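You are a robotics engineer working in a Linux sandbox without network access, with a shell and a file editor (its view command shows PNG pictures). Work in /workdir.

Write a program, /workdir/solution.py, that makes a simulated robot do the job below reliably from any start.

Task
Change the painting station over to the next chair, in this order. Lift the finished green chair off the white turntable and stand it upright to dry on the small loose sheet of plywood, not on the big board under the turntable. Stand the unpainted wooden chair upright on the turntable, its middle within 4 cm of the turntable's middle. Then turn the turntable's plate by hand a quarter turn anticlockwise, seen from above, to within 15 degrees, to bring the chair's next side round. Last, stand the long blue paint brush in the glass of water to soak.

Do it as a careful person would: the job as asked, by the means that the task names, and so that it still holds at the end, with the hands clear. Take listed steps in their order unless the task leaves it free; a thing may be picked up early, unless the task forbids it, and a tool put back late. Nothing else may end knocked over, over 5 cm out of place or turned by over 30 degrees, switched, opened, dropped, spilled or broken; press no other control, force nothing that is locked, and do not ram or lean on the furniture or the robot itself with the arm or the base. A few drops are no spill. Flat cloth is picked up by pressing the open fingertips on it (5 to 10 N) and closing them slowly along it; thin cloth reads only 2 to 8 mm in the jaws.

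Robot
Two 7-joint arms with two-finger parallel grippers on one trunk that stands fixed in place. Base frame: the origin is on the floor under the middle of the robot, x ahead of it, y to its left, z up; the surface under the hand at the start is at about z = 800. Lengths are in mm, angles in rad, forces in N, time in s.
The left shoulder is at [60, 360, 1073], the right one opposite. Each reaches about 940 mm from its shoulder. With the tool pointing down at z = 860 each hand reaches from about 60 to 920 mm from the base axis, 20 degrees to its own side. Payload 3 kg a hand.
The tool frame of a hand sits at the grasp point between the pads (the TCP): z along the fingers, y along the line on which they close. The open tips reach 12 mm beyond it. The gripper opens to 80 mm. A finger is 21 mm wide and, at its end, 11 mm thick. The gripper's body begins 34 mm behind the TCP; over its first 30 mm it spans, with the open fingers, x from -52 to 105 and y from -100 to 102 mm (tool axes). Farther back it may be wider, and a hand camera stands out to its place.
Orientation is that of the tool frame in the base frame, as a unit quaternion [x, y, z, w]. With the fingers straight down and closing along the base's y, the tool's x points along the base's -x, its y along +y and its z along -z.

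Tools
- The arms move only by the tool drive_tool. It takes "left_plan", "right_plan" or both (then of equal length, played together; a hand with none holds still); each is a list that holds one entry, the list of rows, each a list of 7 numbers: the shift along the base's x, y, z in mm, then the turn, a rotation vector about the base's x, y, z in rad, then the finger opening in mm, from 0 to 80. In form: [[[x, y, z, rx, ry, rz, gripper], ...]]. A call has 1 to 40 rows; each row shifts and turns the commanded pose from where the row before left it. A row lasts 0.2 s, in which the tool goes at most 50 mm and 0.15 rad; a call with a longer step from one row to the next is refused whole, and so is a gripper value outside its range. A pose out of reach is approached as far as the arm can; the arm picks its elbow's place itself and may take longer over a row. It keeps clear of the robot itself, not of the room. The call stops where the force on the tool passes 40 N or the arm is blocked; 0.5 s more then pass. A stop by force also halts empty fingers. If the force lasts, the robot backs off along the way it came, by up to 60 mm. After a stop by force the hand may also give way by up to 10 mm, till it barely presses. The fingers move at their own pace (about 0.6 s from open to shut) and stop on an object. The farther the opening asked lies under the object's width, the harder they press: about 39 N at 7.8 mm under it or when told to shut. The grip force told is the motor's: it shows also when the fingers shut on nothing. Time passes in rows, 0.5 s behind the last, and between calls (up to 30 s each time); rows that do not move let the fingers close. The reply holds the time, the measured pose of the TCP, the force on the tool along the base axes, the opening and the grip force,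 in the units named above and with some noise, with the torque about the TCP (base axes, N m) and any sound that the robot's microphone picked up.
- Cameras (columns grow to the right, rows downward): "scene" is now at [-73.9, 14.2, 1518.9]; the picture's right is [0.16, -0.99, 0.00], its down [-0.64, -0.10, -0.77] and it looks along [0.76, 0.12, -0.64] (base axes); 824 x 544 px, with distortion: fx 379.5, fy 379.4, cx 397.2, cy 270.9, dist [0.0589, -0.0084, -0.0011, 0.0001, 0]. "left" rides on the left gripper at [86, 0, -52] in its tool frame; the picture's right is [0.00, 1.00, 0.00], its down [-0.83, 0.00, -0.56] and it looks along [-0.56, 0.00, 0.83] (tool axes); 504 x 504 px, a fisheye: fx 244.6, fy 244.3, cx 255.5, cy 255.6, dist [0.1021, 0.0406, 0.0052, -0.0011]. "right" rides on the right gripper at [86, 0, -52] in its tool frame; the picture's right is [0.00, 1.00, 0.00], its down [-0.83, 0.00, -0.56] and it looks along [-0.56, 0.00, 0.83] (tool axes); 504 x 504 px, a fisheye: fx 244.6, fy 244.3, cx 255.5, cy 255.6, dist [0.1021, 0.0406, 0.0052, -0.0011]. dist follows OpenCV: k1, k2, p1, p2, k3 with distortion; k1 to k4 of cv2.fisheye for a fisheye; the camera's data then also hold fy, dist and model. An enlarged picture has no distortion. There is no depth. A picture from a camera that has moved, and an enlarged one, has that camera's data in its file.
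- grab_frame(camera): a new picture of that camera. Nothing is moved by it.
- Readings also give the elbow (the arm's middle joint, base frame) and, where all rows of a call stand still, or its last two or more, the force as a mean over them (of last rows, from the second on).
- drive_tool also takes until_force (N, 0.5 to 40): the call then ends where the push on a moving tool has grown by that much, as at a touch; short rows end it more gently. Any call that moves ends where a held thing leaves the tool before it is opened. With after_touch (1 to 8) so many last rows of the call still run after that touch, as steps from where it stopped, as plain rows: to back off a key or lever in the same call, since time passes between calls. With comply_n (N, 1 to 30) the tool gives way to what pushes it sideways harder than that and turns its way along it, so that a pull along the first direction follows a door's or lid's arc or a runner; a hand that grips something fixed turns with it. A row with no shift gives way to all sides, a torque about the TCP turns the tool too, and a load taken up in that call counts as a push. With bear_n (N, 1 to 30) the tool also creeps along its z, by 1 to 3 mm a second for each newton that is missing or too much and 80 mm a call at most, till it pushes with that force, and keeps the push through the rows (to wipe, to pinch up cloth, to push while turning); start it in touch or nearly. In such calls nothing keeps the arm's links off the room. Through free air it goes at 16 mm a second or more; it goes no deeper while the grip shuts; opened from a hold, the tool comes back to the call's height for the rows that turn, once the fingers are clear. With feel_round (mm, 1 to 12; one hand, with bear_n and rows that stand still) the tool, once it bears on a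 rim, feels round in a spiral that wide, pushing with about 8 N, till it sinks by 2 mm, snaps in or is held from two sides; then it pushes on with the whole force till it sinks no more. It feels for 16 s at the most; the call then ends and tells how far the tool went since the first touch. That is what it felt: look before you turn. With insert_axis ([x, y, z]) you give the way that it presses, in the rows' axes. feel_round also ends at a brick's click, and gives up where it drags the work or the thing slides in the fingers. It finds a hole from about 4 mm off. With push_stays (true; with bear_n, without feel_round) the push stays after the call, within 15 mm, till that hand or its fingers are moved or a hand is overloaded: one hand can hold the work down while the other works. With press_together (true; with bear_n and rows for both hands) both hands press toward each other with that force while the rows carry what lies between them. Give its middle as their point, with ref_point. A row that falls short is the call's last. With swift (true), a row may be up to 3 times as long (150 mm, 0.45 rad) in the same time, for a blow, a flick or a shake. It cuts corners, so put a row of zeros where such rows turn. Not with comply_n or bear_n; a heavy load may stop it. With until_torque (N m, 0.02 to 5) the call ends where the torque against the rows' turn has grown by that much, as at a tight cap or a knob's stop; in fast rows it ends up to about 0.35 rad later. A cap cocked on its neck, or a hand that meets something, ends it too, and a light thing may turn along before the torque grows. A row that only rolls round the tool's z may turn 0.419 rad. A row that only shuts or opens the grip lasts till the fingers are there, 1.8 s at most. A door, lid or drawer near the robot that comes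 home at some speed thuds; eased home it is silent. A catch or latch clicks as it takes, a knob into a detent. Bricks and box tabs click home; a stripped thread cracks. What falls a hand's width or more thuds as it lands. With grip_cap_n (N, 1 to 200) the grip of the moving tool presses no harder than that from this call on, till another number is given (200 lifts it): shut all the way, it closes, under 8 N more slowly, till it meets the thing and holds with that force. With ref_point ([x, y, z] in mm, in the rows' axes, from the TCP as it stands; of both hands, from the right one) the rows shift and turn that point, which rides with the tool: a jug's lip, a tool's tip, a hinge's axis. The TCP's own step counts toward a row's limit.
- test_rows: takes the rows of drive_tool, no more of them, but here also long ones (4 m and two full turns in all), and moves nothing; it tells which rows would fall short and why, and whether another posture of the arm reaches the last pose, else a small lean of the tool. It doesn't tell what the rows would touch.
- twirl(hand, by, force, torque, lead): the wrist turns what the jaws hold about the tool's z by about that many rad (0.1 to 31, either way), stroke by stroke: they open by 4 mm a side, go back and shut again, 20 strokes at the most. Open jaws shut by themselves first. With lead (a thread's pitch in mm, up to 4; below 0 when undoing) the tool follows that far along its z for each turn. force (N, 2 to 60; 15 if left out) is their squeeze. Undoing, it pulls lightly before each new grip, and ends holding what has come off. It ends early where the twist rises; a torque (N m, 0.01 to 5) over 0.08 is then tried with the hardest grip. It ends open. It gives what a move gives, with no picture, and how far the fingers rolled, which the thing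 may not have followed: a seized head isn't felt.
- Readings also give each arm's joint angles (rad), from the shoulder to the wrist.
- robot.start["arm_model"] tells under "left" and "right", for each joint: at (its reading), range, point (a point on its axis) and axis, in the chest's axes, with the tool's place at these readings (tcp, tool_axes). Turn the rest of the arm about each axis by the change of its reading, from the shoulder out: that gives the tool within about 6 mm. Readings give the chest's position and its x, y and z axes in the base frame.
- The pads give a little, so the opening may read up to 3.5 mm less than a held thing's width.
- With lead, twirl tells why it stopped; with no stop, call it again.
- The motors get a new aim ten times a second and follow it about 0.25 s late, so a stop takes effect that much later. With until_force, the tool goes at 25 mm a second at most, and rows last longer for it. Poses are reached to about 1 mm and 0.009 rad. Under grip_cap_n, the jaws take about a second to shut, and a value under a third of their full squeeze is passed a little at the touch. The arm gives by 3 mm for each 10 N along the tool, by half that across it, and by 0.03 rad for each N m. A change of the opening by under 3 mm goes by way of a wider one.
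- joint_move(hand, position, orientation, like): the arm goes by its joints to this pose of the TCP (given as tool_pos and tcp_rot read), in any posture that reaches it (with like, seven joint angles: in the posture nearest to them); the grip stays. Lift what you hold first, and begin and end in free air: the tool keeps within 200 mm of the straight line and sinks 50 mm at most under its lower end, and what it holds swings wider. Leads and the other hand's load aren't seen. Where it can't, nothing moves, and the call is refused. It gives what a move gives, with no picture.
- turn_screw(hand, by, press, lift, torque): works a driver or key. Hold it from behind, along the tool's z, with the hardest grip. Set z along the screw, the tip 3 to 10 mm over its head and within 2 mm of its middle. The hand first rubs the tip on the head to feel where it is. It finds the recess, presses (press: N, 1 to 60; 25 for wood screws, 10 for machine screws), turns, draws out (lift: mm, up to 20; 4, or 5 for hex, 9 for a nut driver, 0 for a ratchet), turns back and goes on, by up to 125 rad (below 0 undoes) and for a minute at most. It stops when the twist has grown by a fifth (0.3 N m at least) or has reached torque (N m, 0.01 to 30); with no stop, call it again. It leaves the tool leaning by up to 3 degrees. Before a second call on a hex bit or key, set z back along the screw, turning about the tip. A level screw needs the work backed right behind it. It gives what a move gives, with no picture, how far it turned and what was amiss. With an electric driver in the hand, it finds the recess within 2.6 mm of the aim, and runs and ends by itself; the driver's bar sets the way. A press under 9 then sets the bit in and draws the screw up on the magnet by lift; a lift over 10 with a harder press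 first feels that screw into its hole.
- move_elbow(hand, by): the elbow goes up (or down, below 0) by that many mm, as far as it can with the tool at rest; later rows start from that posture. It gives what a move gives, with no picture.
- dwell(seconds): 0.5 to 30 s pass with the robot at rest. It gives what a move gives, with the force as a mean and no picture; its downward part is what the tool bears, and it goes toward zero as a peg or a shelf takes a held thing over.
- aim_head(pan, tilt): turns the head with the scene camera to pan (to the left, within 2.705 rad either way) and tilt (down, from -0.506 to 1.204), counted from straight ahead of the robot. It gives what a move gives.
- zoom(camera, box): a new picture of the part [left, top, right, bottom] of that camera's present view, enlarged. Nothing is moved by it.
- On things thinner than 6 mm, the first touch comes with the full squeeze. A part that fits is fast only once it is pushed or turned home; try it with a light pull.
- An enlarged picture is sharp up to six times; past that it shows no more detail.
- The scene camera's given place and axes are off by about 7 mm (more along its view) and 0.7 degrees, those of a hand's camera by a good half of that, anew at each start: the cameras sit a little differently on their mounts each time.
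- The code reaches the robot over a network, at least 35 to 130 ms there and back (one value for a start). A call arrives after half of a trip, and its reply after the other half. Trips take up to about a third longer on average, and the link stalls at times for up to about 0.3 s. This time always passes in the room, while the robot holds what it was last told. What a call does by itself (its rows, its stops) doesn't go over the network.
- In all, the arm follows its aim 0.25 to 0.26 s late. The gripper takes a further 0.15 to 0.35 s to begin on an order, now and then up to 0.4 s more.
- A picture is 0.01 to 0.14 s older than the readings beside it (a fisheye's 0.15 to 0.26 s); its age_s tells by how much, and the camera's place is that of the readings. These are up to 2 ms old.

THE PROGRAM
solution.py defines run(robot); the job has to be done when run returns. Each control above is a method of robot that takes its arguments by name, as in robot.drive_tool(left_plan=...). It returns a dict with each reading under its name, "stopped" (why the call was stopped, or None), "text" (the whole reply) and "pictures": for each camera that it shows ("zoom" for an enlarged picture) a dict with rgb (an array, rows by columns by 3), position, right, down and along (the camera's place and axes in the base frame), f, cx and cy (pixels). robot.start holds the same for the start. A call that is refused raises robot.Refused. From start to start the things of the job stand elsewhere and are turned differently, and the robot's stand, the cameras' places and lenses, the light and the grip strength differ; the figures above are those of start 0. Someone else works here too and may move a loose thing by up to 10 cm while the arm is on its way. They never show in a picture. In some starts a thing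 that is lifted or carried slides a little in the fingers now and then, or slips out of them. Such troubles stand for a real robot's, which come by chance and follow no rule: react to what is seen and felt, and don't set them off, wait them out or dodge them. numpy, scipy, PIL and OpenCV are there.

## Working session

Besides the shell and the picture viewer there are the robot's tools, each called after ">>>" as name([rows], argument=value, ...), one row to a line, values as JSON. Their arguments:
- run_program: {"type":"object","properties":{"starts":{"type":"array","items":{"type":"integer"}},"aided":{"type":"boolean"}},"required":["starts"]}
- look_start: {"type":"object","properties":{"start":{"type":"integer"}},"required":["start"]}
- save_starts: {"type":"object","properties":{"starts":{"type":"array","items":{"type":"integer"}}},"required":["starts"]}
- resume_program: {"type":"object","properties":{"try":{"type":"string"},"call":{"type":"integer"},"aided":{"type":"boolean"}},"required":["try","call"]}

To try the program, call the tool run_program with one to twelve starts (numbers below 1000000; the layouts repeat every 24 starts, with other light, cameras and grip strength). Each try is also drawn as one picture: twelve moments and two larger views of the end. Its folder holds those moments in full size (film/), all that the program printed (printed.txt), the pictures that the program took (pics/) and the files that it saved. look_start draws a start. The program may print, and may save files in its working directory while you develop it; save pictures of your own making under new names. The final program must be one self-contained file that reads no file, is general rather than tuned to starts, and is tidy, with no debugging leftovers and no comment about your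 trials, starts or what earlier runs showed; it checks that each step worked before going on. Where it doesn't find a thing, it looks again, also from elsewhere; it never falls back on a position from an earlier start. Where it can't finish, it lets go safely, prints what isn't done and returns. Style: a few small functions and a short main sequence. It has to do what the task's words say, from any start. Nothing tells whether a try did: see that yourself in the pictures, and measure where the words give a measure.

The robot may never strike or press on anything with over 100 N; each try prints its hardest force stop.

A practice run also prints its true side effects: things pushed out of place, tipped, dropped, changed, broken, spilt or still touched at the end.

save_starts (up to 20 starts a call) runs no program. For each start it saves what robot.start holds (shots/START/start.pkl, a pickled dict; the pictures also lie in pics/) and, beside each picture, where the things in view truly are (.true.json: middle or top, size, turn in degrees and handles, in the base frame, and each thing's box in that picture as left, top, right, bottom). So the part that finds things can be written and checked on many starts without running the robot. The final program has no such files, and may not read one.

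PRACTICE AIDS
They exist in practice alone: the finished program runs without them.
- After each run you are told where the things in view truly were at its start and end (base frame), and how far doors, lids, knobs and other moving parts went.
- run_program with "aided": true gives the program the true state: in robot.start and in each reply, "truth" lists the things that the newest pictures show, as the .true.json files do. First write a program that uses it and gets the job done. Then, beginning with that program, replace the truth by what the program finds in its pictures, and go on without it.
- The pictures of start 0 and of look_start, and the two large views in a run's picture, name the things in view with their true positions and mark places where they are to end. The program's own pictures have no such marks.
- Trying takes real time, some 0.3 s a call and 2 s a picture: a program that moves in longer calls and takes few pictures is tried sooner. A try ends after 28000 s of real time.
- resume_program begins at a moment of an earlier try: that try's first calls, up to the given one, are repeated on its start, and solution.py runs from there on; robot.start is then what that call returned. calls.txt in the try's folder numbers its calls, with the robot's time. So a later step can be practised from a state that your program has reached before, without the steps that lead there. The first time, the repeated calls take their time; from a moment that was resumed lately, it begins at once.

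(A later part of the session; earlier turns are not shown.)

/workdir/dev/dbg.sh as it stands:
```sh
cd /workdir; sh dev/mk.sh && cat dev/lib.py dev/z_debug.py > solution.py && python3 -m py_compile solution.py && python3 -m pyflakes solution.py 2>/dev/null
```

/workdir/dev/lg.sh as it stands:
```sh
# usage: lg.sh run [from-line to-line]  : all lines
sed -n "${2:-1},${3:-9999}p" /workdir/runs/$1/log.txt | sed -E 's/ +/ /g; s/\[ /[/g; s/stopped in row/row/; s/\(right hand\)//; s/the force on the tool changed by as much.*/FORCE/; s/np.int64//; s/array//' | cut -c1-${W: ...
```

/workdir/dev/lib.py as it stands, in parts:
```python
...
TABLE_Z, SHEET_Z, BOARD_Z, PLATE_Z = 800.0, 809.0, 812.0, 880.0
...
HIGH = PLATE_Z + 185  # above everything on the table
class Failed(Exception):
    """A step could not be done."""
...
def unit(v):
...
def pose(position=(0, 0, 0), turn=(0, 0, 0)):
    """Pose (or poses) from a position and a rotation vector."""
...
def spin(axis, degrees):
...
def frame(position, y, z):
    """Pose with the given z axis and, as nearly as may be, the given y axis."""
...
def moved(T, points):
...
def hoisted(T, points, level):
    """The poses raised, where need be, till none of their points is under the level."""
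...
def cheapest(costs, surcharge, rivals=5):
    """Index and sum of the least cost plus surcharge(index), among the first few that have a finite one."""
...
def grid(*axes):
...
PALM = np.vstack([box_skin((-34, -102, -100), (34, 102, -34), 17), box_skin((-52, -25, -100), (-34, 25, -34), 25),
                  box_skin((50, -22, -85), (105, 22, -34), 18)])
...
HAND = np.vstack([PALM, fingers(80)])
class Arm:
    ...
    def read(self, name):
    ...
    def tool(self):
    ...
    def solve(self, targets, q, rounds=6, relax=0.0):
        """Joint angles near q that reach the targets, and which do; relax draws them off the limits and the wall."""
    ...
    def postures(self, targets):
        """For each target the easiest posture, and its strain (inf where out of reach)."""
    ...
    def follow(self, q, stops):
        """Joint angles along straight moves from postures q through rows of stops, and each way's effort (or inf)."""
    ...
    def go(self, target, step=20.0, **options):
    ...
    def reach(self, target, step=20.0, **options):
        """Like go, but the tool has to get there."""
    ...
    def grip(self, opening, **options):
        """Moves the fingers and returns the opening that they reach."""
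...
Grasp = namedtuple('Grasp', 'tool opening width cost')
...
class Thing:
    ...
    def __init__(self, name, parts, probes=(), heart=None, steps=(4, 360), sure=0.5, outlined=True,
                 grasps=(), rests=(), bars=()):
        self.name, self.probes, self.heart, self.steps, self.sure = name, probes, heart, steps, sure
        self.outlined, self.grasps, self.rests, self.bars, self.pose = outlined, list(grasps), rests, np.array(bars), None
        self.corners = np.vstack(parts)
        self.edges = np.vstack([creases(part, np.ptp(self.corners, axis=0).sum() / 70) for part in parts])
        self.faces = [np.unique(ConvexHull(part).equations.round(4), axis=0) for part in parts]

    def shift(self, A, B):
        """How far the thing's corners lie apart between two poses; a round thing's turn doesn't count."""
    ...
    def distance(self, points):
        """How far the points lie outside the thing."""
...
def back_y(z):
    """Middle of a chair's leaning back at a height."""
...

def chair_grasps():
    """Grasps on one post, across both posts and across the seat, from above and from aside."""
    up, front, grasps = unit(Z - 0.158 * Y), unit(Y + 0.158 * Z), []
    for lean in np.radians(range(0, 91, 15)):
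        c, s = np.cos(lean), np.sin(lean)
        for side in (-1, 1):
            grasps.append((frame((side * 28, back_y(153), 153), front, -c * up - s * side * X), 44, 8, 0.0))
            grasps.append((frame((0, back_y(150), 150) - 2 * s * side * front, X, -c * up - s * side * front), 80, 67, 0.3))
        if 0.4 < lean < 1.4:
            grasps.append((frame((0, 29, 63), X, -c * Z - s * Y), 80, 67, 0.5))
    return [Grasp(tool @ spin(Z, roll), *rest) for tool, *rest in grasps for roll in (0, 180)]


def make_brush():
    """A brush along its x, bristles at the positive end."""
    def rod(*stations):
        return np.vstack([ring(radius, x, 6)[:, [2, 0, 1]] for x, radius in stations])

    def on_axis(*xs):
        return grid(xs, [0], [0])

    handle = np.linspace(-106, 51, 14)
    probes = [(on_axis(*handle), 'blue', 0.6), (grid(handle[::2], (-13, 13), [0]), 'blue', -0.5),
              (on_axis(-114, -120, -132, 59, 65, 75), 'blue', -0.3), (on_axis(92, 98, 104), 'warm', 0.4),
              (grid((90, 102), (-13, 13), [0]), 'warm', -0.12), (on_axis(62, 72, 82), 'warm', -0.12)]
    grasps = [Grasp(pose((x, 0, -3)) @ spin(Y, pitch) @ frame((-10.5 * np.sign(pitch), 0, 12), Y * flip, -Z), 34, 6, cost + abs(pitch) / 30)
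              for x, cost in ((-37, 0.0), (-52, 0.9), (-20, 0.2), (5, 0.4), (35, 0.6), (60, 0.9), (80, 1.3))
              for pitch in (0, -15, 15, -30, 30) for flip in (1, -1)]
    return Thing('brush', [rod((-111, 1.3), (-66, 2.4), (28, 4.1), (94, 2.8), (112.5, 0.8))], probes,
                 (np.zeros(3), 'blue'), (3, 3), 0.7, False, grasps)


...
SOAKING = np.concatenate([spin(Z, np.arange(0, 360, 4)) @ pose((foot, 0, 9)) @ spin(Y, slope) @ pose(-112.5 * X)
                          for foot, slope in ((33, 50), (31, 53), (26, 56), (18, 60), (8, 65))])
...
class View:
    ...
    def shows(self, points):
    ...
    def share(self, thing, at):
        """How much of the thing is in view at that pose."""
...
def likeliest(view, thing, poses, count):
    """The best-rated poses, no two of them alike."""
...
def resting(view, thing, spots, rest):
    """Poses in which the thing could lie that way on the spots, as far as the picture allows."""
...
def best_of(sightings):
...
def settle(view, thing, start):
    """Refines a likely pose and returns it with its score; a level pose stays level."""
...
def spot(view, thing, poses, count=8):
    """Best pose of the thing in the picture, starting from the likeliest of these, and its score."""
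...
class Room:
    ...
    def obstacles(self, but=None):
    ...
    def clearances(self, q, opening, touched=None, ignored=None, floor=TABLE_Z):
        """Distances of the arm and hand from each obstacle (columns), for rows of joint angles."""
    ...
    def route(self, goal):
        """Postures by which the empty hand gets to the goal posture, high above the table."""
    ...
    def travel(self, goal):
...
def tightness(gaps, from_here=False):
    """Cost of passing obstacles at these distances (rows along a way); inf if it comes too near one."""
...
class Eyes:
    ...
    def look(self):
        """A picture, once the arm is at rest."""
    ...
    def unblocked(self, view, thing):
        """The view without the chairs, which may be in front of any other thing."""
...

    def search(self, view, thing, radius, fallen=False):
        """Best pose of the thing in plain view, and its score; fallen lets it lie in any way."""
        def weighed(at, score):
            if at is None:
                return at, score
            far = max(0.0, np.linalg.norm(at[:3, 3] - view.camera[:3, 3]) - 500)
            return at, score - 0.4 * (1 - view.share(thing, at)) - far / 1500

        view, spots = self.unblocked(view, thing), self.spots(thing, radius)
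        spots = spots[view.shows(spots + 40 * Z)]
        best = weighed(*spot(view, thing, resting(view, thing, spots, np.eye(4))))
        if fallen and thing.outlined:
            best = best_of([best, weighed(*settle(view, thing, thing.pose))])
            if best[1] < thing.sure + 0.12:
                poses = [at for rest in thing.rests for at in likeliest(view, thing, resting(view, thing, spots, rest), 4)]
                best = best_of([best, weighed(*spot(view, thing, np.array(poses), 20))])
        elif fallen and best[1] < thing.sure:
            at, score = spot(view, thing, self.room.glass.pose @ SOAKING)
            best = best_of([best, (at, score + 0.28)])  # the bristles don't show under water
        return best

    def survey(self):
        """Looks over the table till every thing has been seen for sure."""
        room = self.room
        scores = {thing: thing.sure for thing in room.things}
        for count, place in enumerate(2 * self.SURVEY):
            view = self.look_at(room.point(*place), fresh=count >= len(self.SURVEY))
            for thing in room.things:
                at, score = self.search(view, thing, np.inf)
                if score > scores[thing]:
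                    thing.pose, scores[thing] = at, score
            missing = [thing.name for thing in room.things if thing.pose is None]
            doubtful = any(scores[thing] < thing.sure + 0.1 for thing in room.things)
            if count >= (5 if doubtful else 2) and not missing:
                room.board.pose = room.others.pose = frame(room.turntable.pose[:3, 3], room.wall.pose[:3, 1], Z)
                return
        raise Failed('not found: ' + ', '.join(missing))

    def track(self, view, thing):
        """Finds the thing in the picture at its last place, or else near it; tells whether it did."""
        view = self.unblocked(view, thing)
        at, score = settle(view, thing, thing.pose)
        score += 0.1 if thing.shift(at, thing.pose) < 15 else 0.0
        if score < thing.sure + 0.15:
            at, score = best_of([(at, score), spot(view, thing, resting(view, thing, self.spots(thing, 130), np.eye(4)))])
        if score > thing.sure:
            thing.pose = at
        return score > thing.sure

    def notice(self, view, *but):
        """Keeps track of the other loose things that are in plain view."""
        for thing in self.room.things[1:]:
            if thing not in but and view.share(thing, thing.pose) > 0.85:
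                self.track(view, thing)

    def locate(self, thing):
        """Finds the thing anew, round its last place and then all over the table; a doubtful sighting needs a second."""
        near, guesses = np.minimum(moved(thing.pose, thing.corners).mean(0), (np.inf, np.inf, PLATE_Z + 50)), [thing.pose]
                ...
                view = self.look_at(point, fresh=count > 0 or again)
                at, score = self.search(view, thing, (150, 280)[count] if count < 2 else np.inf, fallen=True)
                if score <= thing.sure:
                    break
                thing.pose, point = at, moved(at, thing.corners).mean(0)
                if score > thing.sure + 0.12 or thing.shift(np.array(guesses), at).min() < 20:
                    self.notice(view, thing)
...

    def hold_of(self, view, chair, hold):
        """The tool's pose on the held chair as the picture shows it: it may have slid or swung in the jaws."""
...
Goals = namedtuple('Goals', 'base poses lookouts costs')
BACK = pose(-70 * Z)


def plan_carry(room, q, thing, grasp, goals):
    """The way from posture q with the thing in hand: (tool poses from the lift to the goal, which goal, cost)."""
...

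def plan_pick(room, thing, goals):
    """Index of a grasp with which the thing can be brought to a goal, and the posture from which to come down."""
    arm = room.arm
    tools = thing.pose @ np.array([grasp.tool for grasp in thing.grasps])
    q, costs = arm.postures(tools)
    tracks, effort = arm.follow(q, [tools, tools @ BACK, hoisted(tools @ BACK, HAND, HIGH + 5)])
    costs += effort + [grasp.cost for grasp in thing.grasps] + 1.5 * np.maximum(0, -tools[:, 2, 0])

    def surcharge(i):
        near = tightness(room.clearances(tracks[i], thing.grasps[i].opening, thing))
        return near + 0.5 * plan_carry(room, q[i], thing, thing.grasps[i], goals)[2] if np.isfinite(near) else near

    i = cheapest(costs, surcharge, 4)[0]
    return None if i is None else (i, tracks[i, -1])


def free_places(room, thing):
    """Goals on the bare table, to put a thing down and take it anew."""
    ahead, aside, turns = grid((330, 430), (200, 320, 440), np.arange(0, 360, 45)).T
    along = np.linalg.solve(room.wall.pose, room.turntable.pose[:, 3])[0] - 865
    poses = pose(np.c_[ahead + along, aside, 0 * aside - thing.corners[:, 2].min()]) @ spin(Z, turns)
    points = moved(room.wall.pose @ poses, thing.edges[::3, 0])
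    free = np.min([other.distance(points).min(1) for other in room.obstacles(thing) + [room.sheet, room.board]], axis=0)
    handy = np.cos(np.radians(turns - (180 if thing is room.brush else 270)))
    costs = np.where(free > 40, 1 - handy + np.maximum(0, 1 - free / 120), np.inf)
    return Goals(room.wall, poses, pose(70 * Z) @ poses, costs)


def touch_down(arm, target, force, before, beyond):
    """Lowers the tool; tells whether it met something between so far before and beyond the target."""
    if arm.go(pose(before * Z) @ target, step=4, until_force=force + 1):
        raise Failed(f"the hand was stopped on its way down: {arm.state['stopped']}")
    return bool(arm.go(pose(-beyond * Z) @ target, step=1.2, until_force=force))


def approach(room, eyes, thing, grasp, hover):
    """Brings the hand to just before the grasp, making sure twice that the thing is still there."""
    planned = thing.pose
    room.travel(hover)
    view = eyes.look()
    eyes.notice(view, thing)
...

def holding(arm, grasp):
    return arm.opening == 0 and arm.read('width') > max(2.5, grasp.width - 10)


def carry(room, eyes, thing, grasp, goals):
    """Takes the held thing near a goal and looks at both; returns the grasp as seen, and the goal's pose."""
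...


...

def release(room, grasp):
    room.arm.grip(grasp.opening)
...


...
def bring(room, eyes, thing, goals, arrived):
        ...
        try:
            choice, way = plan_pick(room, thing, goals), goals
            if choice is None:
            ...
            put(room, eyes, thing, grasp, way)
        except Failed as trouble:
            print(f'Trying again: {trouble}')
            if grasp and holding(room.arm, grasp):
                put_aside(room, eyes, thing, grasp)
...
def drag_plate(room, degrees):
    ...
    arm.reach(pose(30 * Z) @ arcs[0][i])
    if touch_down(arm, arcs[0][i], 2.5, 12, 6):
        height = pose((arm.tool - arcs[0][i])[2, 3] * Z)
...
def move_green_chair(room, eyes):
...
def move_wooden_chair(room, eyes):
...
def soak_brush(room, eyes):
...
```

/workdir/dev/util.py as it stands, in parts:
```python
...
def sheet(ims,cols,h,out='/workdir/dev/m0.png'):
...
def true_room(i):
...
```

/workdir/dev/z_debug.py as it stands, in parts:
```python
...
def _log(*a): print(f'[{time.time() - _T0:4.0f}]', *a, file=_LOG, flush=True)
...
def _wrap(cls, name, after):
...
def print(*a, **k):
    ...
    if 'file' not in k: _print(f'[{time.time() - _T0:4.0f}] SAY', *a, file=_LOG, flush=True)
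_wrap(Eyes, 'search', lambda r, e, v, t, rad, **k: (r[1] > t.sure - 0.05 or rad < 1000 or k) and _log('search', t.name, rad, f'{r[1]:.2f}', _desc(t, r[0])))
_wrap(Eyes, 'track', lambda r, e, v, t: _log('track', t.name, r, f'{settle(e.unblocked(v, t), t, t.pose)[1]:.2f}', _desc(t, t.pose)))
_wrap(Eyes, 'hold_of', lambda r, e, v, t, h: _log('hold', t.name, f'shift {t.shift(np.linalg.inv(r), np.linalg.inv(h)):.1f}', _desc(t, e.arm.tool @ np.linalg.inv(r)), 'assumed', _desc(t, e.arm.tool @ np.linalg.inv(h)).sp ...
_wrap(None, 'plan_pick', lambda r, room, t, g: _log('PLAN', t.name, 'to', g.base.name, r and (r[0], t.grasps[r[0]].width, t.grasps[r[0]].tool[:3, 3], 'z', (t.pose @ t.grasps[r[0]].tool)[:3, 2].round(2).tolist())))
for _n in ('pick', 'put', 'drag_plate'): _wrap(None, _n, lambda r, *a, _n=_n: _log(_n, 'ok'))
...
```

View /workdir/dev/m0.png

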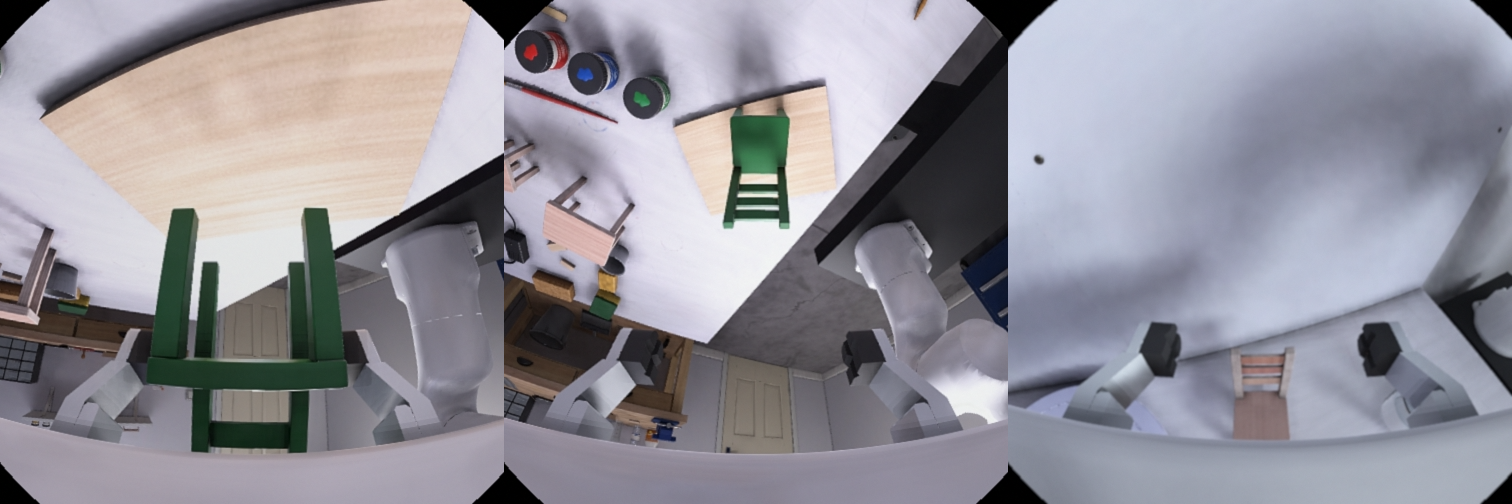

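```bash
cd /workdir; cat > dev/slips.py <<'E'
import glob,re,sys
for f in sorted(sum([glob.glob(f'/workdir/runs/{p}*/log.txt') for p in sys.argv[1:]],[])):
    out=[];cur=None
    for l in open(f):
        m=re.search(r'PLAN (\w+).* to (\w+).*\), (\d+), array\(\[(.*?)\]\), .z., \[.*, (.*)\]',l)
        if m: cur=[m[1][:2],m[2][:2],'w'+m[3]+('seat' if '63.' in m[4] else ''),m[5]]; t0=None
        m=re.search(r' t ([\d.]+) ',l)
        if m: t=float(m[1])
        if 'pick ok' in l: t0=t
        if 'hold ' in l and cur:
            s=float(re.search(r'shift ([\d.]+)',l)[1])
            if s>10: cur.append(f'slide{s:.0f}')
        if ('put ok' in l or 'put RAISED' in l) and cur and t0: out.append(' '.join(cur)+(' ok' if 'ok' in l.split('put')[1][:4] else f' SLIP@{t-t0:.0f}s' if 'left the tool' in l or 'slipped' in l else ' FAIL')); cur=None
    print(f.split('/')[3],' | '.join(out))
E
python3 dev/slips.py 008 009 010; sed -n '/left the tool/p' runs/010_start30/calls.txt | head -3 | cut -c1-300
```

```text
008_start4 gr pl w8 -0.72 slide17 ok | wo tu w8 -0.86 ok | br gl w6 -1.0 slide12 ok
009_start0 gr pl w67seat -0.87 FAIL
009_start1 gr pl w8 -0.86 ok | wo tu w67seat -0.5 ok | br wa w6 -0.87 slide25 ok | br gl w6 -1.0 ok
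009_start10 gr pl w8 -0.49 ok | wo tu w8 -0.99 ok | br gl w6 -0.97 slide15 ok
009_start2 gr pl w8 -0.86 ok | wo tu w8 -0.86 ok | br wa w6 -0.97 SLIP@2s | br wa w6 -0.97 ok | br gl w6 -1.0 ok
009_start3 gr pl w8 -0.86 ok | wo tu w8 -0.26 ok | br gl w6 -0.87 slide43 FAIL | br gl w6 -1.0 slide25 FAIL | br gl w6 -1.0 ok
009_start5 gr pl w67 -0.78 slide35 ok | wo tu w67 -0.59 SLIP@6s | wo tu w67seat -1.0 ok
010_start24 gr pl w67seat -0.87 ok | gr pl w8 -0.95 slide39 slide15 ok | wo tu w67 -0.41 SLIP@3s | wo tu w67seat -0.71 ok | br gl w6 -1.0 ok
010_start29 gr pl w67 -0.78 ok | wo tu w67 -0.59 ok | br wa w6 -1.0 ok | br wa w6 -1.0 ok | br wa w6 -1.0 ok | br wa w6 -1.0 ok | br wa w6 -1.0 ok | br wa w6 -1.0 ok | br wa w6 -0.97 ok | br wa w6 -0.97 ok | br wa w6 -0.97 ok
010_start30 gr pl w67 -0.1 SLIP@9s | gr pl w8 -0.96 slide107 ok | wo tu w67 -0.16 SLIP@2s | wo tu w67 -0.63 SLIP@4s
010_start31 gr pl w67 -0.59 ok | wo tu w8 -0.86 ok | br gl w6 -0.97 ok
010_start33 gr pl w67 -0.99 ok | wo tu w8 -0.86 ok | br gl w6 -0.97 ok
010_start37 gr pl w67seat -0.5 ok | wo tu w8 -0.95 ok | br wa w6 -0.97 ok | br wa w6 -1.0 ok | br gl w6 -1.0 ok
010_start39 gr pl w8 -0.86 ok | wo tu w8 -0.86 ok | br gl w6 -0.97 ok
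010_start42 gr pl w8 -0.86 ok | wo tu w8 0.0 ok
```

```bash
cd /workdir; for r in 008_start4 009_start5 010_start24 010_start30; do grep -B1 "hold .*chair" runs/$r/log.txt | grep -v "^--" | sed -E 's/ +/ /g; s/ q .*//' | cut -c1-200 | paste - - | sed "s/^/$r /" | awk '{ if ($0 !~ /shift [0-9]\./) print }'; done; sh dev/lg.sh 010_start30 | grep -v "joint r\|track \(glass\|brush\|wood\|turnt\)" | sed -n '/PLAN green/,/Done: stand the green/p' | cut -c1-150 | grep -v "VIEW\|track"
```

```text
008_start4 [ 163] #31 VIEW 6	[ 163] hold green chair shift 17.1 [432.3 140.8 959.4] yaw -19.8 tilt 2.4 TRUE [443.0, 135.0, 968.0] yaw -21.0 tilt 4 assumed [445.1 136.3 953.6] yaw -21.7 tilt 0.1 
009_start5 [ 198] #29 VIEW 6	[ 199] hold green chair shift 35.2 [459.1 28.3 938.2] yaw -128.1 tilt 11.2 TRUE [460.0, 30.0, 941.0] yaw -128.0 tilt 9 assumed [467.9 23.8 953.7] yaw -128.1 tilt 0.3 
010_start24 [ 458] #63 VIEW 13	[ 463] hold green chair shift 39.3 [425.5 303.8 940.8] yaw -152.7 tilt 10.4 TRUE [422.0, 301.0, 931.0] yaw -152.0 tilt 9 assumed [439.4 313.9 954.6] yaw -151.0 tilt 0.4 
010_start24 [ 487] #67 VIEW 14	[ 489] hold green chair shift 15.3 [439.1 313.9 939. ] yaw -150.4 tilt 1.3 TRUE [437.0, 313.0, 944.0] yaw -150.0 tilt 1 assumed [438.6 315.3 953.7] yaw -151.0 tilt 0.5 
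010_start30 [ 420] #63 VIEW 12	[ 425] hold green chair shift 106.8 [317.5 229.9 985. ] yaw 108.1 tilt 33.4 TRUE [316.0, 229.0, 985.0] yaw 109.0 tilt 33 assumed [328.1 192. 953.8] yaw 114.5 tilt 0.3 
[234] PLAN green chair to plywood sheet ((48), 67, ([0. , -36.4, 150.3]), 'z', [0.78, -0.62, -0.1])
[258] #28 drive r t 93.0 [917.9 -247.4 1037.4] F [0.1 0. 0.4] w 79.9 
[267] #31 drive r t 98.9 [973.7 -288.8 1030.1] F [-0.2 -0.1 0.7] w 79.9 {'until_force': 3} 
[272] #32 drive r t 101.1 [973.9 -289.3 1029.8] F [-0.2 -0.3 -0.2] w 67.1 
[272] pick ok
[276] #33 drive r t 103.1 [974.1 -289.7 1059.6] F [0. -0.5 -0.7] w 67.1 
[288] #34 drive r t 110.2 [334.7 117.7 1023.1] F [-1.2 0.9 0.1] w 0.0 row 33 : the held thing left the tool; the commanded pose is now the measured on
[288] put RAISED Failed('the hand was stopped: row 33 : the held thing left the tool; the commanded pose is now the measured one')
[288] SAY Trying again: the hand was stopped: row 33 : the held thing left the tool; the commanded pose is now the measured one
[291] #35 drive r t 111.7 [334.7 116.7 1118.5] F [0. 1.7 -0.1] w 0.0 
[293] #36 drive r t 114.1 [334.9 115.9 1118.7] F [-0.6 0.5 0.3] w 79.9 
[307] search green chair 150 0.53 [471.2 -28.1 870.1] yaw -62.9 tilt 31.5 TRUE [477.0, -88.0, 835.0] yaw 85.0 tilt 92
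[334] search green chair 280 0.95 [476.6 -92.4 826. ] yaw 144.2 tilt 90.4 TRUE [477.0, -88.0, 835.0] yaw 85.0 tilt 92
[337] PLAN green chair to plywood sheet ((46), 8, ([-28. , -38.8, 153. ]), 'z', [-0.07, 0.26, -0.96])
[376] #55 drive r t 161.0 [473.9 -189.3 903.7] F [0.1 1.3 0. ] w 43.9 
[385] #58 drive r t 165.9 [470.6 -165.9 858.3] F [0.8 -0.1 0.2] w 43.9 {'until_force': 3} 
[390] #59 drive r t 168.2 [470.7 -165.4 858.7] F [0.9 0.6 -0.6] w 9.1 
[390] pick ok
[396] #60 drive r t 170.9 [470.7 -165.8 930.4] F [0. 0.1 -0.3] w 9.1 
[414] #61 drive r t 179.6 [374.4 182.3 1022.2] F [0.7 0.9 -1.7] w 9.0 
[425] hold green chair shift 106.8 [317.5 229.9 985. ] yaw 108.1 tilt 33.4 TRUE [316.0, 229.0, 985.0] yaw 109.0 tilt 33 assumed [328.1 192. 953.8] yaw
[440] #64 drive r t 186.6 [374.2 182.1 1066. ] F [0.5 -0.3 -0.2] w 9.0 
[445] #65 drive r t 189.0 [379. 193.3 1091.8] F [-0.3 0.6 -0.8] w 9.0 
[453] hold green chair shift 1.3 [330. 195.3 1024.8] yaw 130.0 tilt 0.7 TRUE [329.0, 193.0, 1024.0] yaw 131.0 tilt 1 assumed [330.2 195.1 1024.6] yaw 
[458] #68 drive r t 193.4 [379.3 188.8 1091.2] F [-0.3 -0.7 -1.4] w 9.0 
[470] #69 drive r t 200.1 [378.3 188.6 975.1] F [-0.7 -0.1 -0.6] w 9.0 {'until_force': 3.0} 
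[477] #70 drive r t 203.4 [378.4 187.7 961. ] F [-0.2 0. -0.1] w 9.0 {'until_force': 2.0} row 13 : FORCE
[481] #71 drive r t 205.7 [378.4 187.7 961. ] F [-0.1 0.2 0. ] w 44.2 
[483] #72 drive r t 207.7 [414.2 157.3 1013. ] F [-1. -0.8 0.2] w 44.2 
[485] #73 drive r t 209.2 [413.9 157.2 1117.3] F [-0.3 -0.4 -0.2] w 44.2 
[485] put ok
[487] #74 drive r t 211.6 [413.7 157.2 1117. ] F [0.1 0. 0.1] w 79.9 
[496] search green chair 150 0.82 [327.9 193.5 894. ] yaw 128.4 tilt 0.0 TRUE [328.0, 190.0, 894.0] yaw 129.0 tilt 0
[497] SAY Done: stand the green chair on the plywood sheet
```

```bash
cd /workdir; python3 - <<'E'
def sub(p,a,b):
    s=open(p).read(); assert s.count(a)==1,(p,a,s.count(a)); open(p,'w').write(s.replace(a,b))
def between(p,a,b,new):
    s=open(p).read(); i=s.index(a); j=s.index(b,i) if b else len(s); open(p,'w').write(s[:i]+new+s[j:])
between('src/c_things.py','def chair_grasps','def make_brush','''def chair_grasps():
    """Grasps on one post, across both posts, across the seat and on its edge; the steeper ones suit a fallen chair."""
    up, front, grasps = unit(Z - 0.158 * Y), unit(Y + 0.158 * Z), []
    for lean, side in itertools.product(range(0, 136, 15), (-1, 1)):
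        c, s = np.cos(np.radians(lean)), side * np.sin(np.radians(lean))
        for z, cost in [(143 - 16 * s * s, 0.0), (153, 0.9) if lean < 70 else (100, 0.3)]:
            grasps.append((frame((side * 28, back_y(z), z), front, -c * up - s * X), 44, 8, cost))
            grasps.append((frame((0, back_y(z), z) - 2 * s * front, X, -c * up - s * front), 80, 67, cost + 0.5))
        if lean >= 30:
            grasps.append((frame((0, 29 if side > 0 else -20, 63), X, -c * Z - s * Y), 80, 67, 1.0))
        if lean >= 45:
            grasps.append((frame((side * 27, 5, 65), Z, -c * Y - s * X), 36, 9, 1.0))
    return [Grasp(tool @ spin(Z, roll), *rest) for tool, *rest in grasps for roll in (0, 180)]


''')
sub('src/c_things.py',"np.array(bars), None\n","np.array(bars), None\n        self.missed_at = None\n")
between('src/g_eyes.py','    def search(self','    def survey(self','''    def search(self, view, thing, radius, guesses=()):
        """Best pose of the thing in plain view, and its score; with guesses of its pose it may have fallen too."""
        def weighed(at, score):
            if at is None:
                return at, score
            far = max(0.0, np.linalg.norm(at[:3, 3] - view.camera[:3, 3]) - 500)
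            return at, score - 0.4 * (1 - view.share(thing, at)) - far / 1500 - 0.05 * (at[2, 2] < 0.9999)

        view, spots = self.unblocked(view, thing), self.spots(thing, radius)
        spots = spots[view.shows(spots + 40 * Z)]
        best = weighed(*spot(view, thing, resting(view, thing, spots, np.eye(4))))
        if guesses and thing.outlined:
            best = best_of([best] + [weighed(*settle(view, thing, guess)) for guess in guesses])
            expected = best[1] > thing.sure and best[0][2, 2] > 0.9999 and thing.shift(best[0], guesses[0]) < 25
            if not expected and best[1] < thing.sure + 0.15:
                poses = [at for rest in thing.rests for at in likeliest(view, thing, resting(view, thing, spots, rest), 4)]
                best = best_of([best, weighed(*spot(view, thing, np.array(poses), 20))])
        elif guesses and best[1] < thing.sure:
            at, score = spot(view, thing, self.room.glass.pose @ SOAKING)
            best = best_of([best, (at, score + 0.28)])  # the bristles don't show under water
        return best

''')
between('src/g_eyes.py','    def track(self','    def notice(self','''    def track(self, view, thing):
        """Finds the thing in the picture at its last place, or else near it; tells whether it did."""
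        view = self.unblocked(view, thing)
        at, score = settle(view, thing, thing.pose)
        benefit = 0.13 + 0.3 * (1 - view.share(thing, at)) if thing.shift(at, thing.pose) < 15 else 0.0
        if score + benefit < thing.sure + 0.2:
            nearby = spot(view, thing, resting(view, thing, self.spots(thing, 130), np.eye(4)))
            (at, score), benefit = best_of([(at, score + benefit), nearby]), 0.0
        if score + benefit > thing.sure:
            thing.pose = at
        return thing.pose is at

''')
sub('src/g_eyes.py',"else np.inf, fallen=True)","else np.inf, guesses)")
sub('src/g_eyes.py',"if score > thing.sure + 0.12 or thing.shift(np.array(guesses), at).min() < 20:","if score > thing.sure + 0.17 or thing.shift(np.array(guesses), at).min() < 25:")
between('src/h_hand.py','def plan_pick','def touch_down','''def plan_pick(room, thing, goals):
    """The best grasp with which the thing can be brought to one of the goals; its cost is inf if there is none."""
    arm = room.arm
    tools = thing.pose @ np.array([grasp.tool for grasp in thing.grasps])
    which = np.flatnonzero(moved(tools, PALM)[..., 2].min(1) > TABLE_Z + 15)
    tools = tools[which]
    q, costs = arm.postures(tools)
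    tracks, effort = arm.follow(q, [tools, tools @ BACK, hoisted(tools @ BACK, HAND, HIGH + 5)])
    costs += effort + [thing.grasps[k].cost for k in which] + 1.5 * np.maximum(0, -tools[:, 2, 0])

    def surcharge(i):
        grasp = thing.grasps[which[i]]
        near = tightness(room.clearances(tracks[i], grasp.opening, thing))
        return near + 0.5 * plan_carry(room, q[i], thing, grasp, goals)[2] if np.isfinite(near) else near

    i, cost = cheapest(costs, surcharge, 4)
    return Plan(None, None, goals, cost) if i is None else Plan(which[i], tracks[i, -1], goals, cost)


def free_places(room, thing, rest=np.eye(4)):
    """Goals on the bare table, to put a thing down in that way and take it anew."""
    ahead, aside, turns = grid((-520, -420, -320), (-40, 60, 160, 260, 360), np.arange(0, 360, 45)).T
    centre = thing.corners.mean(0)
    height = -moved(rest, thing.corners - centre)[:, 2].min()
    poses = pose(np.c_[ahead, aside, np.full(len(ahead), height)]) @ spin(Z, turns) @ rest @ pose(-centre)
    points = moved(room.board.pose @ poses, thing.edges[::3, 0])
    free = np.min([other.distance(points).min(1) for other in room.obstacles(thing)], axis=0)
    level = np.min([flat.distance(points * (1, 1, 0) + TABLE_Z * Z).min(1) for flat in (room.sheet, room.board)], axis=0) > 5
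    handy = -poses[:, 0, 0] if thing is room.brush else -poses[:, 0, 1] - poses[:, 0, 2]
    costs = np.where(level & (free > 40), 1 - handy / 2 + 2 * np.maximum(0, 1 - free / 160), np.inf)
    return Goals(room.board, poses, pose(60 * Z) @ poses, costs)


def plan_move(room, thing, goals):
    """A plan that takes the thing to a goal, or else to a free place from which it can be taken to one."""
    plan, here = plan_pick(room, thing, goals), thing.pose
    for rest in [np.eye(4)] + [here @ pose(-here[:3, 3] @ here[:3, :3])] * int(here[2, 2] < 0.9):
        places = free_places(room, thing, rest)
        if plan.index is not None or plan_pick(room, thing, places).index is None:
            continue
        onward = np.full(len(places.costs), np.inf)
        for i in np.argsort(places.costs)[:min(30, np.isfinite(places.costs).sum())]:
            thing.pose = room.board.pose @ places.poses[i]
            onward[i] = plan_pick(room, thing, goals).cost if np.isfinite(onward).sum() < 6 else np.inf
        thing.pose = here
        plan = plan_pick(room, thing, places._replace(costs=onward))
        if plan.index is None:
            plan = plan_pick(room, thing, places)
    if plan.index is None:
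        raise Failed(f'there is no way to take the {thing.name}')
    return plan


''')
sub('src/h_hand.py',"BACK = pose(-70 * Z)\n","# Which of a thing's grasps to use, the posture from which to come down to it, and where to take the thing.\nPlan = namedtuple('Plan', 'index hover goals cost')\nBACK = pose(-70 * Z)\n")
between('src/h_hand.py','def touch_down','def holding','''def touch_down(arm, target, before, beyond, step=0.6):
    """Lowers the tool; tells whether it met something between so far before and beyond the target."""
    if arm.go(pose(before * Z) @ target, step=4, until_force=3):
        return False
    return bool(arm.go(pose(-beyond * Z) @ target, step=step, until_force=2.2))


def approach(room, eyes, thing, grasp, hover):
    """Brings the hand to just before the grasp, making sure twice that the thing is still there."""
    planned = thing.pose
    found_again = thing.missed_at is not None and thing.shift(thing.missed_at, planned) < 15
    room.travel(hover)
    for close in (False, True):
        if close:
            room.arm.opening = grasp.opening
            room.arm.reach(thing.pose @ grasp.tool @ BACK)
        view = eyes.look()
        eyes.notice(view, thing)
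        if close or view.share(thing, planned) > 0.8:
            if not (eyes.track(view, thing) or found_again) or thing.shift(thing.pose, planned) > 25:
                thing.missed_at = planned
                raise Failed(f'the {thing.name} is not where it was')


def pick(room, eyes, thing, plan):
    """Takes the thing as planned; returns the grasp as it came out."""
    arm, grasp = room.arm, thing.grasps[plan.index]
    thing.grasps[plan.index] = grasp._replace(cost=grasp.cost + 0.4)
    approach(room, eyes, thing, grasp, plan.hover)
    target = thing.pose @ grasp.tool
    try:
        if thing is not room.brush:
            arm.reach(target, step=4, until_force=3)
        elif touch_down(arm, target, 8, 3.5) or arm.state['stopped']:
            arm.go(pose(0.8 * Z) @ arm.tool)
        width = arm.grip(0)
        if width < 2.5 or abs(width - grasp.width) > 4.5:
            raise Failed(f'the jaws closed to {width:.0f} mm, not on the {thing.name}')
    except Failed:
        release(room, grasp)
        raise
    return grasp._replace(tool=np.linalg.solve(thing.pose, arm.tool))


''')
between('src/h_hand.py','def carry','def release','''def check_hold(room, eyes, thing, grasp):
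    """Looks at the held thing; returns the picture and the grasp as it is now."""
    view = eyes.look()
    if not holding(room.arm, grasp):
        raise Failed(f'the {thing.name} has slipped out')
    if thing.outlined:
        grasp = grasp._replace(tool=eyes.hold_of(view, thing, grasp.tool))
    return view, grasp


def carry(room, eyes, thing, grasp, goals):
    """Takes the held thing near a goal and looks at both; returns the grasp as seen, and the goal's pose."""
    arm, seen = room.arm, goals.base is room.board
    for count in range(4):
        higher = pose(70 * Z * (count == 1 and not seen))
        stops, goal, _ = plan_carry(room, arm.joints, thing, grasp, goals._replace(lookouts=higher @ goals.lookouts))
        if stops is None:
            continue
        arm.reach(stops[0], step=10)
        arm.reach(stops[1], step=25)
        view, grasp = check_hold(room, eyes, thing, grasp)
        thing.pose = arm.tool @ np.linalg.inv(grasp.tool)
        eyes.notice(view, thing, goals.base)
        seen = goals.base is room.board or eyes.track(view, goals.base) or seen
        place = goals.base.pose @ goals.poses[goal]
        if (seen or count) and np.linalg.norm(moved(place @ grasp.tool, HAND) - moved(stops[3], HAND), axis=1).max() < 30:
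            return grasp, place
    raise Failed(f'there is no way to set the {thing.name} down')


def put(room, eyes, thing, grasp, goals):
    """Sets the held thing down at one of the goals, and lets go of it once it rests there."""
    arm, doubt = room.arm, 16 if thing.outlined else 28
    try:
        for _ in range(3 if thing.outlined else 1):
            grasp, place = carry(room, eyes, thing, grasp, goals)
            end = place @ grasp.tool
            arm.reach(pose((arm.tool - end)[2, 3] * Z) @ end)
            rests = touch_down(arm, end, doubt, doubt, step=1.2)
            grasp = check_hold(room, eyes, thing, grasp)[1]
            if rests and thing.shift(arm.tool @ np.linalg.inv(grasp.tool), place) < doubt + 6:
                break
        else:
            raise Failed(f'the {thing.name} did not come to rest where it should')
    finally:
        thing.pose = arm.tool @ np.linalg.inv(grasp.tool)
    release(room, grasp)
    thing.pose = place


''')
between('src/h_hand.py','''            choice, way = plan_pick''','''        except Failed as trouble:
            print(f'Trying again: {trouble}')
            if grasp''','''            plan = plan_move(room, thing, goals)
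            grasp = pick(room, eyes, thing, plan)
            put(room, eyes, thing, grasp, plan.goals)
''')
sub('src/h_hand.py',"touch_down(arm, arcs[0][i], 2.5, 12, 6)","touch_down(arm, arcs[0][i], 9, 6)")
sub('dev/z_debug.py',"r and (r[0], t.grasps[r[0]].width, t.grasps[r[0]].tool[:3, 3], 'z', (t.pose @ t.grasps[r[0]].tool)[:3, 2].round(2).tolist())))","r.index is not None and (r[0], t.grasps[r[0]].width, t.grasps[r[0]].tool[:3, 3], 'z', (t.pose @ t.grasps[r[0]].tool)[:3, 2].round(2).tolist())))")
sub('dev/z_debug.py',"_wrap(None, 'plan_pick', lambda r, room, t, g: _log('PLAN', t.name, 'to', g.base.name,","_wrap(None, 'plan_move', lambda r, room, t, g: _log('PLAN', t.name, 'to', r.goals.base.name,")
sub('dev/z_debug.py',"lambda r, e, v, t, rad, **k: (r[1] > t.sure - 0.05 or rad < 1000 or k)","lambda r, e, v, t, rad, *k: (r[1] > t.sure - 0.05 or rad < 1000 or k)")
E
sh dev/mk.sh; cat > dev/t9.py <<'E'
# plans for every layout from the truth
from util import *
import lib
def describe(room,thing,goals):
    t0=time.time(); out=[]
    for _ in range(3):
        try: p=plan_move(room,thing,goals)
        except Failed: out.append('NONE'); thing.pose=goals.base.pose@goals.poses[0]; break
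        g=thing.grasps[p.index]; tool=thing.pose@g.tool; q,st=room.arm.postures(tool[None]); stops,gi,cost=plan_carry(room,q[0],thing,g,p.goals)
        cl=room.clearances(q,g.opening,thing).min(); thing.pose=p.goals.base.pose@p.goals.poses[gi]
        out.append(f'{thing.name[:2]}>{p.goals.base.name[:2]} w{g.width} {g.tool[2 if thing.outlined else 0,3]:.0f} t{np.degrees(np.arccos(-tool[2,2])):.0f} cl{cl:.0f} c{p.cost:.1f}'+('' if room.route(p.hover) else ' NOROUTE'))
        if p.goals is goals: break
    return ', '.join(out)+f' {time.time()-t0:.0f}s'
if __name__=='__main__':
  for i in eval(sys.argv[1]):
    room=true_room(i); out=[]
    lib.bring=lambda room,eyes,thing,goals,arrived: out.append(describe(room,thing,goals))
    move_green_chair(room,None); move_wooden_chair(room,None); soak_brush(room,None)
    print(i,' | '.join(out),flush=True)
E
cd dev; export OMP_NUM_THREADS=1; (timeout 560 python3 t9.py "range(0,12)" > /tmp/a.txt 2>&1 &) ; timeout 560 python3 t9.py "range(12,24)" > /tmp/b.txt 2>&1; sleep 15; cat /tmp/a.txt /tmp/b.txt
```

```text
0 gr>pl w67 63 t30 cl20 c3.4 2s | wo>tu w67 128 t66 cl18 c3.4 4s | br>gl w6 -37 t0 cl38 c1.2 5s
1 gr>pl w8 139 t31 cl6 c1.8 3s | wo>tu w67 63 t60 cl16 c3.3 3s | br>bo w6 73 t15 cl9 c4.7, br>gl w6 -37 t0 cl37 c1.0 22s
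2 gr>pl w8 127 t90 cl28 c1.5 3s | wo>tu w8 142 t17 cl8 c1.8 3s | br>bo w6 28 t15 cl14 c5.1, br>gl w6 -37 t0 cl37 c1.1 24s
3 gr>pl w8 139 t31 cl6 c1.8 3s | wo>tu w8 127 t90 cl25 c1.5 2s | br>gl w6 -55 t30 cl11 c7.1 2s
4 gr>pl w8 142 t17 cl8 c2.0 3s | wo>tu w8 139 t31 cl6 c2.0 3s | br>gl w6 -37 t0 cl38 c1.1 4s
5 gr>pl w67 139 t39 cl6 c2.9 2s | wo>tu w8 139 t31 cl6 c3.4 2s | br>bo w6 5 t0 cl13 c4.1, br>gl w6 -37 t0 cl28 c1.3 19s
6 gr>pl w67 128 t84 cl15 c3.4 5s | wo>tu w67 128 t66 cl18 c1.9 3s | br>gl w6 -30 t15 cl26 c2.6 3s
7 gr>pl w67 128 t84 cl15 c3.1 5s | wo>tu w8 139 t31 cl6 c2.1 2s | br>gl w6 -30 t15 cl26 c3.1 2s
8 gr>pl w67 142 t24 cl9 c2.1 3s | wo>tu w8 139 t31 cl6 c1.9 2s | br>gl w6 -20 t0 cl16 c3.5 2s
12 gr>pl w8 143 t9 cl8 c1.6 3s | wo>tu w8 139 t31 cl6 c2.7 2s | br>gl w6 -37 t0 cl19 c1.4 3s
13 gr>pl w67 63 t60 cl16 c3.3 3s | wo>tu w8 142 t17 cl8 c1.9 3s | br>bo w6 53 t15 cl15 c4.6, br>gl w6 -37 t0 cl37 c1.1 23s
14 gr>pl w8 142 t17 cl8 c1.6 3s | wo>tu w8 143 t9 cl8 c1.7 3s | br>gl w6 -37 t0 cl38 c1.0 3s
15 gr>pl w8 142 t17 cl8 c1.7 4s | wo>tu w8 142 t17 cl8 c1.7 3s | br>gl w6 -44 t15 cl8 c4.3 3s
16 gr>pl w67 139 t39 cl6 c2.4 6s | wo>tu w8 142 t17 cl8 c2.7 3s | br>gl w6 -37 t0 cl17 c4.3 4s
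17 gr>pl w8 142 t17 cl8 c1.6 2s | wo>tu w8 142 t17 cl8 c1.7 2s | br>gl w6 -20 t0 cl28 c3.1 2s
18 gr>pl w8 139 t31 cl6 c2.1 3s | wo>tu w8 127 t90 cl22 c3.1 3s | br>gl w6 -55 t30 cl11 c6.5 3s
19 gr>pl w8 139 t31 cl6 c3.0 2s | wo>tu w67 63 t45 cl15 c3.2 2s | br>gl w6 -37 t0 cl28 c1.3 2s
20 gr>pl w67 139 t39 cl6 c2.5 3s | wo>tu w8 142 t17 cl8 c2.0 2s | br>gl w6 -30 t15 cl26 c2.4 3s
21 gr>pl w67 142 t24 cl9 c2.1 3s | wo>tu w67 139 t39 cl6 c2.7 3s | br>gl w6 -37 t0 cl38 c1.1 3s
22 gr>pl w8 142 t17 cl8 c1.6 2s | wo>tu w8 142 t17 cl8 c1.7 2s | br>gl w6 -45 t15 cl12 c7.8 3s
23 gr>pl w67 63 t60 cl16 c2.6 7s | wo>tu w67 128 t66 cl16 c2.9 2s | br>gl w6 -30 t15 cl15 c3.1 3s
```

```bash
cd /workdir; python3 - <<'E'
def sub(p,a,b):
    s=open(p).read(); assert s.count(a)==1,(p,a,s.count(a)); open(p,'w').write(s.replace(a,b))
def between(p,a,b,new):
    s=open(p).read(); i=s.index(a); j=s.index(b,i) if b else len(s); open(p,'w').write(s[:i]+new+s[j:])
sub('src/c_things.py',"143 - 16 * s * s","145 - 18 * s * s")
between('src/h_hand.py','def plan_move','def touch_down','''def onward_costs(room, thing, places, goals):
    """What it would cost to take the thing on to the goals, for a few of the likeliest places; else inf."""
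    here, costs = thing.pose, np.full(len(places.costs), np.inf)
    for i in np.argsort(places.costs)[:min(24, np.isfinite(places.costs).sum())]:
        thing.pose = places.base.pose @ places.poses[i]
        if np.isfinite(costs).sum() < 6:
            costs[i] = plan_pick(room, thing, goals).cost
    thing.pose = here
    return costs


def plan_move(room, thing, goals):
    """A plan that takes the thing to a goal or, where that is awkward, first to a free place."""
    plans = [plan_pick(room, thing, goals)]
    for rest in [np.eye(4)] + [thing.pose] * int(thing.pose[2, 2] < 0.9) if plans[0].cost > 5 else []:
        places = free_places(room, thing, rest)
        plans.append(plan_pick(room, thing, places))
        if plans[-1].index is not None:
            costs = onward_costs(room, thing, places, goals)
            plans.insert(0, plan_pick(room, thing, places._replace(costs=np.where(costs < plans[0].cost - 2.5, costs, np.inf))))
            break
    for plan in plans:
        if plan.index is not None:
            return plan
    raise Failed(f'there is no way to take the {thing.name}')


''')
sub('src/h_hand.py','''    centre = thing.corners.mean(0)
    height = -moved(rest, thing.corners - centre)[:, 2].min()
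    poses = pose(np.c_[ahead, aside, np.full(len(ahead), height)]) @ spin(Z, turns) @ rest @ pose(-centre)
''','''    corners = moved(rest, thing.corners)
    rest = pose(-np.r_[corners[:, :2].mean(0), corners[:, 2].min()]) @ rest
    poses = pose(np.c_[ahead, aside, 0 * ahead]) @ spin(Z, turns) @ rest
''')
sub('src/h_hand.py',"costs = np.where(level & (free > 40), 1","elsewhere = thing.shift(room.board.pose @ poses, thing.pose) > 60\n    costs = np.where(level & elsewhere & (free > 40), 1")
E
sh dev/mk.sh; cat > dev/t31.py <<'E'
# plans for fallen things
from t9 import *
rng=np.random.default_rng(int(sys.argv[1])); T0=time.time(); res=[]
while time.time()-T0<500:
    i=rng.integers(24); room=true_room(i); G=[]
    lib.bring=lambda room,eyes,thing,goals,arrived: G.append(goals)
    move_green_chair(room,None); move_wooden_chair(room,None); soak_brush(room,None)
    n=rng.choice(list(map(int,sys.argv[2]))); th=(room.green,room.wooden,room.brush)[n]
    if n>0: room.green.pose=room.sheet.pose@G[0].poses[rng.integers(24)]
    if n>1: room.wooden.pose=room.turntable.pose@G[1].poses[rng.integers(24)]
    a,b=th.pose[:3,3],G[n].base.pose[:3,3]
    for _ in range(200):
        r=rng.choice([0,1,2,2,3]); rest=th.rests[r] if n<2 else np.eye(4); c=moved(rest,th.corners); rest=pose(-np.r_[c[:,:2].mean(0),c[:,2].min()])@rest
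        u=rng.random(); p=(a+(b-a)*u)*(1,1,0)+800*Z+rng.normal(size=3)*(60,60,0)
        at=pose(p)@spin(Z,rng.random()*360)@rest; pts=moved(at,th.edges[:,0]); rel=moved(np.linalg.inv(room.board.pose),pts)
        if room.board.distance(p[None]+5*Z)[0]<0: at=pose(12*Z)@at
        elif room.sheet.distance(p[None]+5*Z)[0]<0: at=pose(9*Z)@at
        if min(o.distance(moved(at,th.edges[:,0])).min() for o in room.obstacles(th))>5 and rel[:,0].min()>-690 and np.hypot(*rel[:,:2].T).min()>125: break
    th.pose=at; near=min((o.distance(moved(at,th.edges[:,0])).min(),o.name) for o in room.obstacles(th))
    s=describe(room,th,G[n]); res.append('NONE' in s)
    if 'NO' in s or ',' in s: print(i,'rest',r,p[:2].round(),'updir',at[:2,2].round(1),f'{near[0]:.0f} {near[1]}',s,flush=True)
    if 'NONE' in s: pickle.dump((i,n,at,room.green.pose,room.wooden.pose),open(f'/tmp/none_{sys.argv[1]}_{len(res)}.pkl','wb'))
print(sum(res),'of',len(res))
E
cd dev; export OMP_NUM_THREADS=1; (timeout 575 python3 t31.py 1 01 > /tmp/a.txt 2>&1 &) ; timeout 575 python3 t31.py 2 012 > /tmp/b.txt 2>&1; cat /tmp/a.txt /tmp/b.txt
```

```text
11 rest 3 [ 602. -310.] updir [0.7 0.4] 32 brush wo>bo w67 63 t39 cl16 c4.8, wo>tu w67 127 t30 cl16 c4.9 62s
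6 rest 2 [ 831. -158.] updir [ 1.  -0.3] 27 turntable NONE 3s
18 rest 2 [593.  27.] updir [0.3 1. ] 46 glass gr>bo w67 63 t6 cl20 c3.9, gr>pl w67 63 t51 cl15 c3.4 51s
12 rest 0 [ 738. -406.] updir [ 1.  -0.2] 12 turntable wo>bo w9 65 t0 cl17 c4.2, wo>tu w8 127 t0 cl28 c1.8 32s
11 rest 2 [350.  94.] updir [-0.8 -0.5] 100 other things gr>pl w67 127 t15 cl8 c4.7 NOROUTE 6s
7 rest 2 [ 696. -277.] updir [-0.6  0.8] 13 turntable NONE 17s
1 rest 3 [ 653. -427.] updir [ 0.8 -0. ] 56 turntable NONE 1s
0 rest 2 [ 758. -410.] updir [0. 1.] 30 wall wo>bo w67 63 t36 cl14 c6.6, wo>tu w8 140 t31 cl6 c2.0 41s
1 rest 2 [586. -33.] updir [0.7 0.7] 128 brush gr>bo w67 127 t15 cl8 c4.7, gr>pl w8 145 t9 cl10 c1.4 26s
23 rest 0 [ 656. -504.] updir [1. 0.] 40 wall wo>bo w9 65 t0 cl17 c3.2, wo>tu w8 127 t0 cl28 c1.4 34s
16 rest 3 [ 680. -190.] updir [0.7 0.3] 100 glass gr>bo w67 63 t24 cl8 c4.6, NONE 15s
0 rest 2 [ 778. -427.] updir [-1.   0.1] 13 turntable NONE 1s
19 rest 0 [ 713. -423.] updir [-0.9 -0.4] 48 turntable wo>bo w9 65 t0 cl16 c4.0, wo>tu w8 127 t0 cl28 c1.4 42s
18 rest 3 [381. 166.] updir [-0.5 -0.6] 49 other things gr>bo w67 63 t24 cl8 c4.4, gr>bo w67 100 t30 cl17 c3.7, gr>bo w67 100 t30 cl12 c4.2 33s
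7 rest 2 [ 398. -172.] updir [0. 0.] 16 glass NONE 25s
16 rest 2 [ 727. -431.] updir [ 0.6 -0.8] 33 turntable NONE 4s
6 rest 3 [ 725. -419.] updir [ 0.3 -0.7] 14 wall NONE 1s
23 rest 0 [ 335. -338.] updir [0. 0.] 47 glass br>bo w6 -49 t30 cl10 c5.4, br>gl w6 -37 t0 cl37 c1.3 34s
14 rest 3 [ 692. -406.] updir [ 0.6 -0.5] 17 turntable NONE 1s
7 rest 3 [ 313. -245.] updir [0. 0.] 136 glass br>bo w6 -34 t30 cl10 c5.8, br>gl w6 -37 t0 cl37 c1.1 23s
3 rest 2 [ 772. -368.] updir [-0.3 -0.9] 14 turntable NONE 7s
19 rest 3 [ 775. -409.] updir [-0.5  0.6] 17 wall NONE 1s
10 rest 2 [ 324. -959.] updir [ 1.  -0.2] 43 turntable NONE 4s
22 rest 3 [325. 111.] updir [0.1 0.8] 100 brush gr>bo w67 127 t30 cl20 c2.9, gr>bo w67 100 t30 cl17 c3.1, gr>bo w67 100 t30 cl17 c3.3 73s
3 rest 0 [ 430. -237.] updir [0. 0.] 44 glass br>bo w6 35 t0 cl37 c2.8, br>gl w6 -37 t0 cl37 c1.3 31s
21 rest 0 [ 475. -305.] updir [0. 0.] 6 glass NONE 10s
10 rest 3 [ 329. -883.] updir [ 0.7 -0.4] 50 turntable wo>bo w67 63 t39 cl16 c4.3, wo>tu w67 127 t30 cl16 c3.6 16s
12 rest 2 [ 787. -201.] updir [0.4 0.9] 11 turntable gr>bo w67 63 t6 cl7 c5.9, gr>pl w67 63 t51 cl15 c3.4 42s
14 rest 3 [ 707. -237.] updir [0.3 0.7] 19 turntable NONE 1s
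5 rest 2 [ 716. -416.] updir [-0.4 -0.9] 14 turntable NONE 9s
20 rest 2 [ 492. -298.] updir [0. 0.] 100 glass br>bo w6 35 t0 cl37 c2.1, br>gl w6 -37 t0 cl37 c1.1 22s
11 rest 1 [330. -86.] updir [0. 0.] 44 glass br>bo w6 80 t0 cl30 c2.8, br>gl w6 -37 t0 cl37 c1.1 21s
6 rest 2 [ 735. -426.] updir [-0.5  0.8] 10 wall wo>bo w67 63 t36 cl14 c6.3, wo>tu w8 144 t17 cl10 c1.7 17s
10 of 38
```

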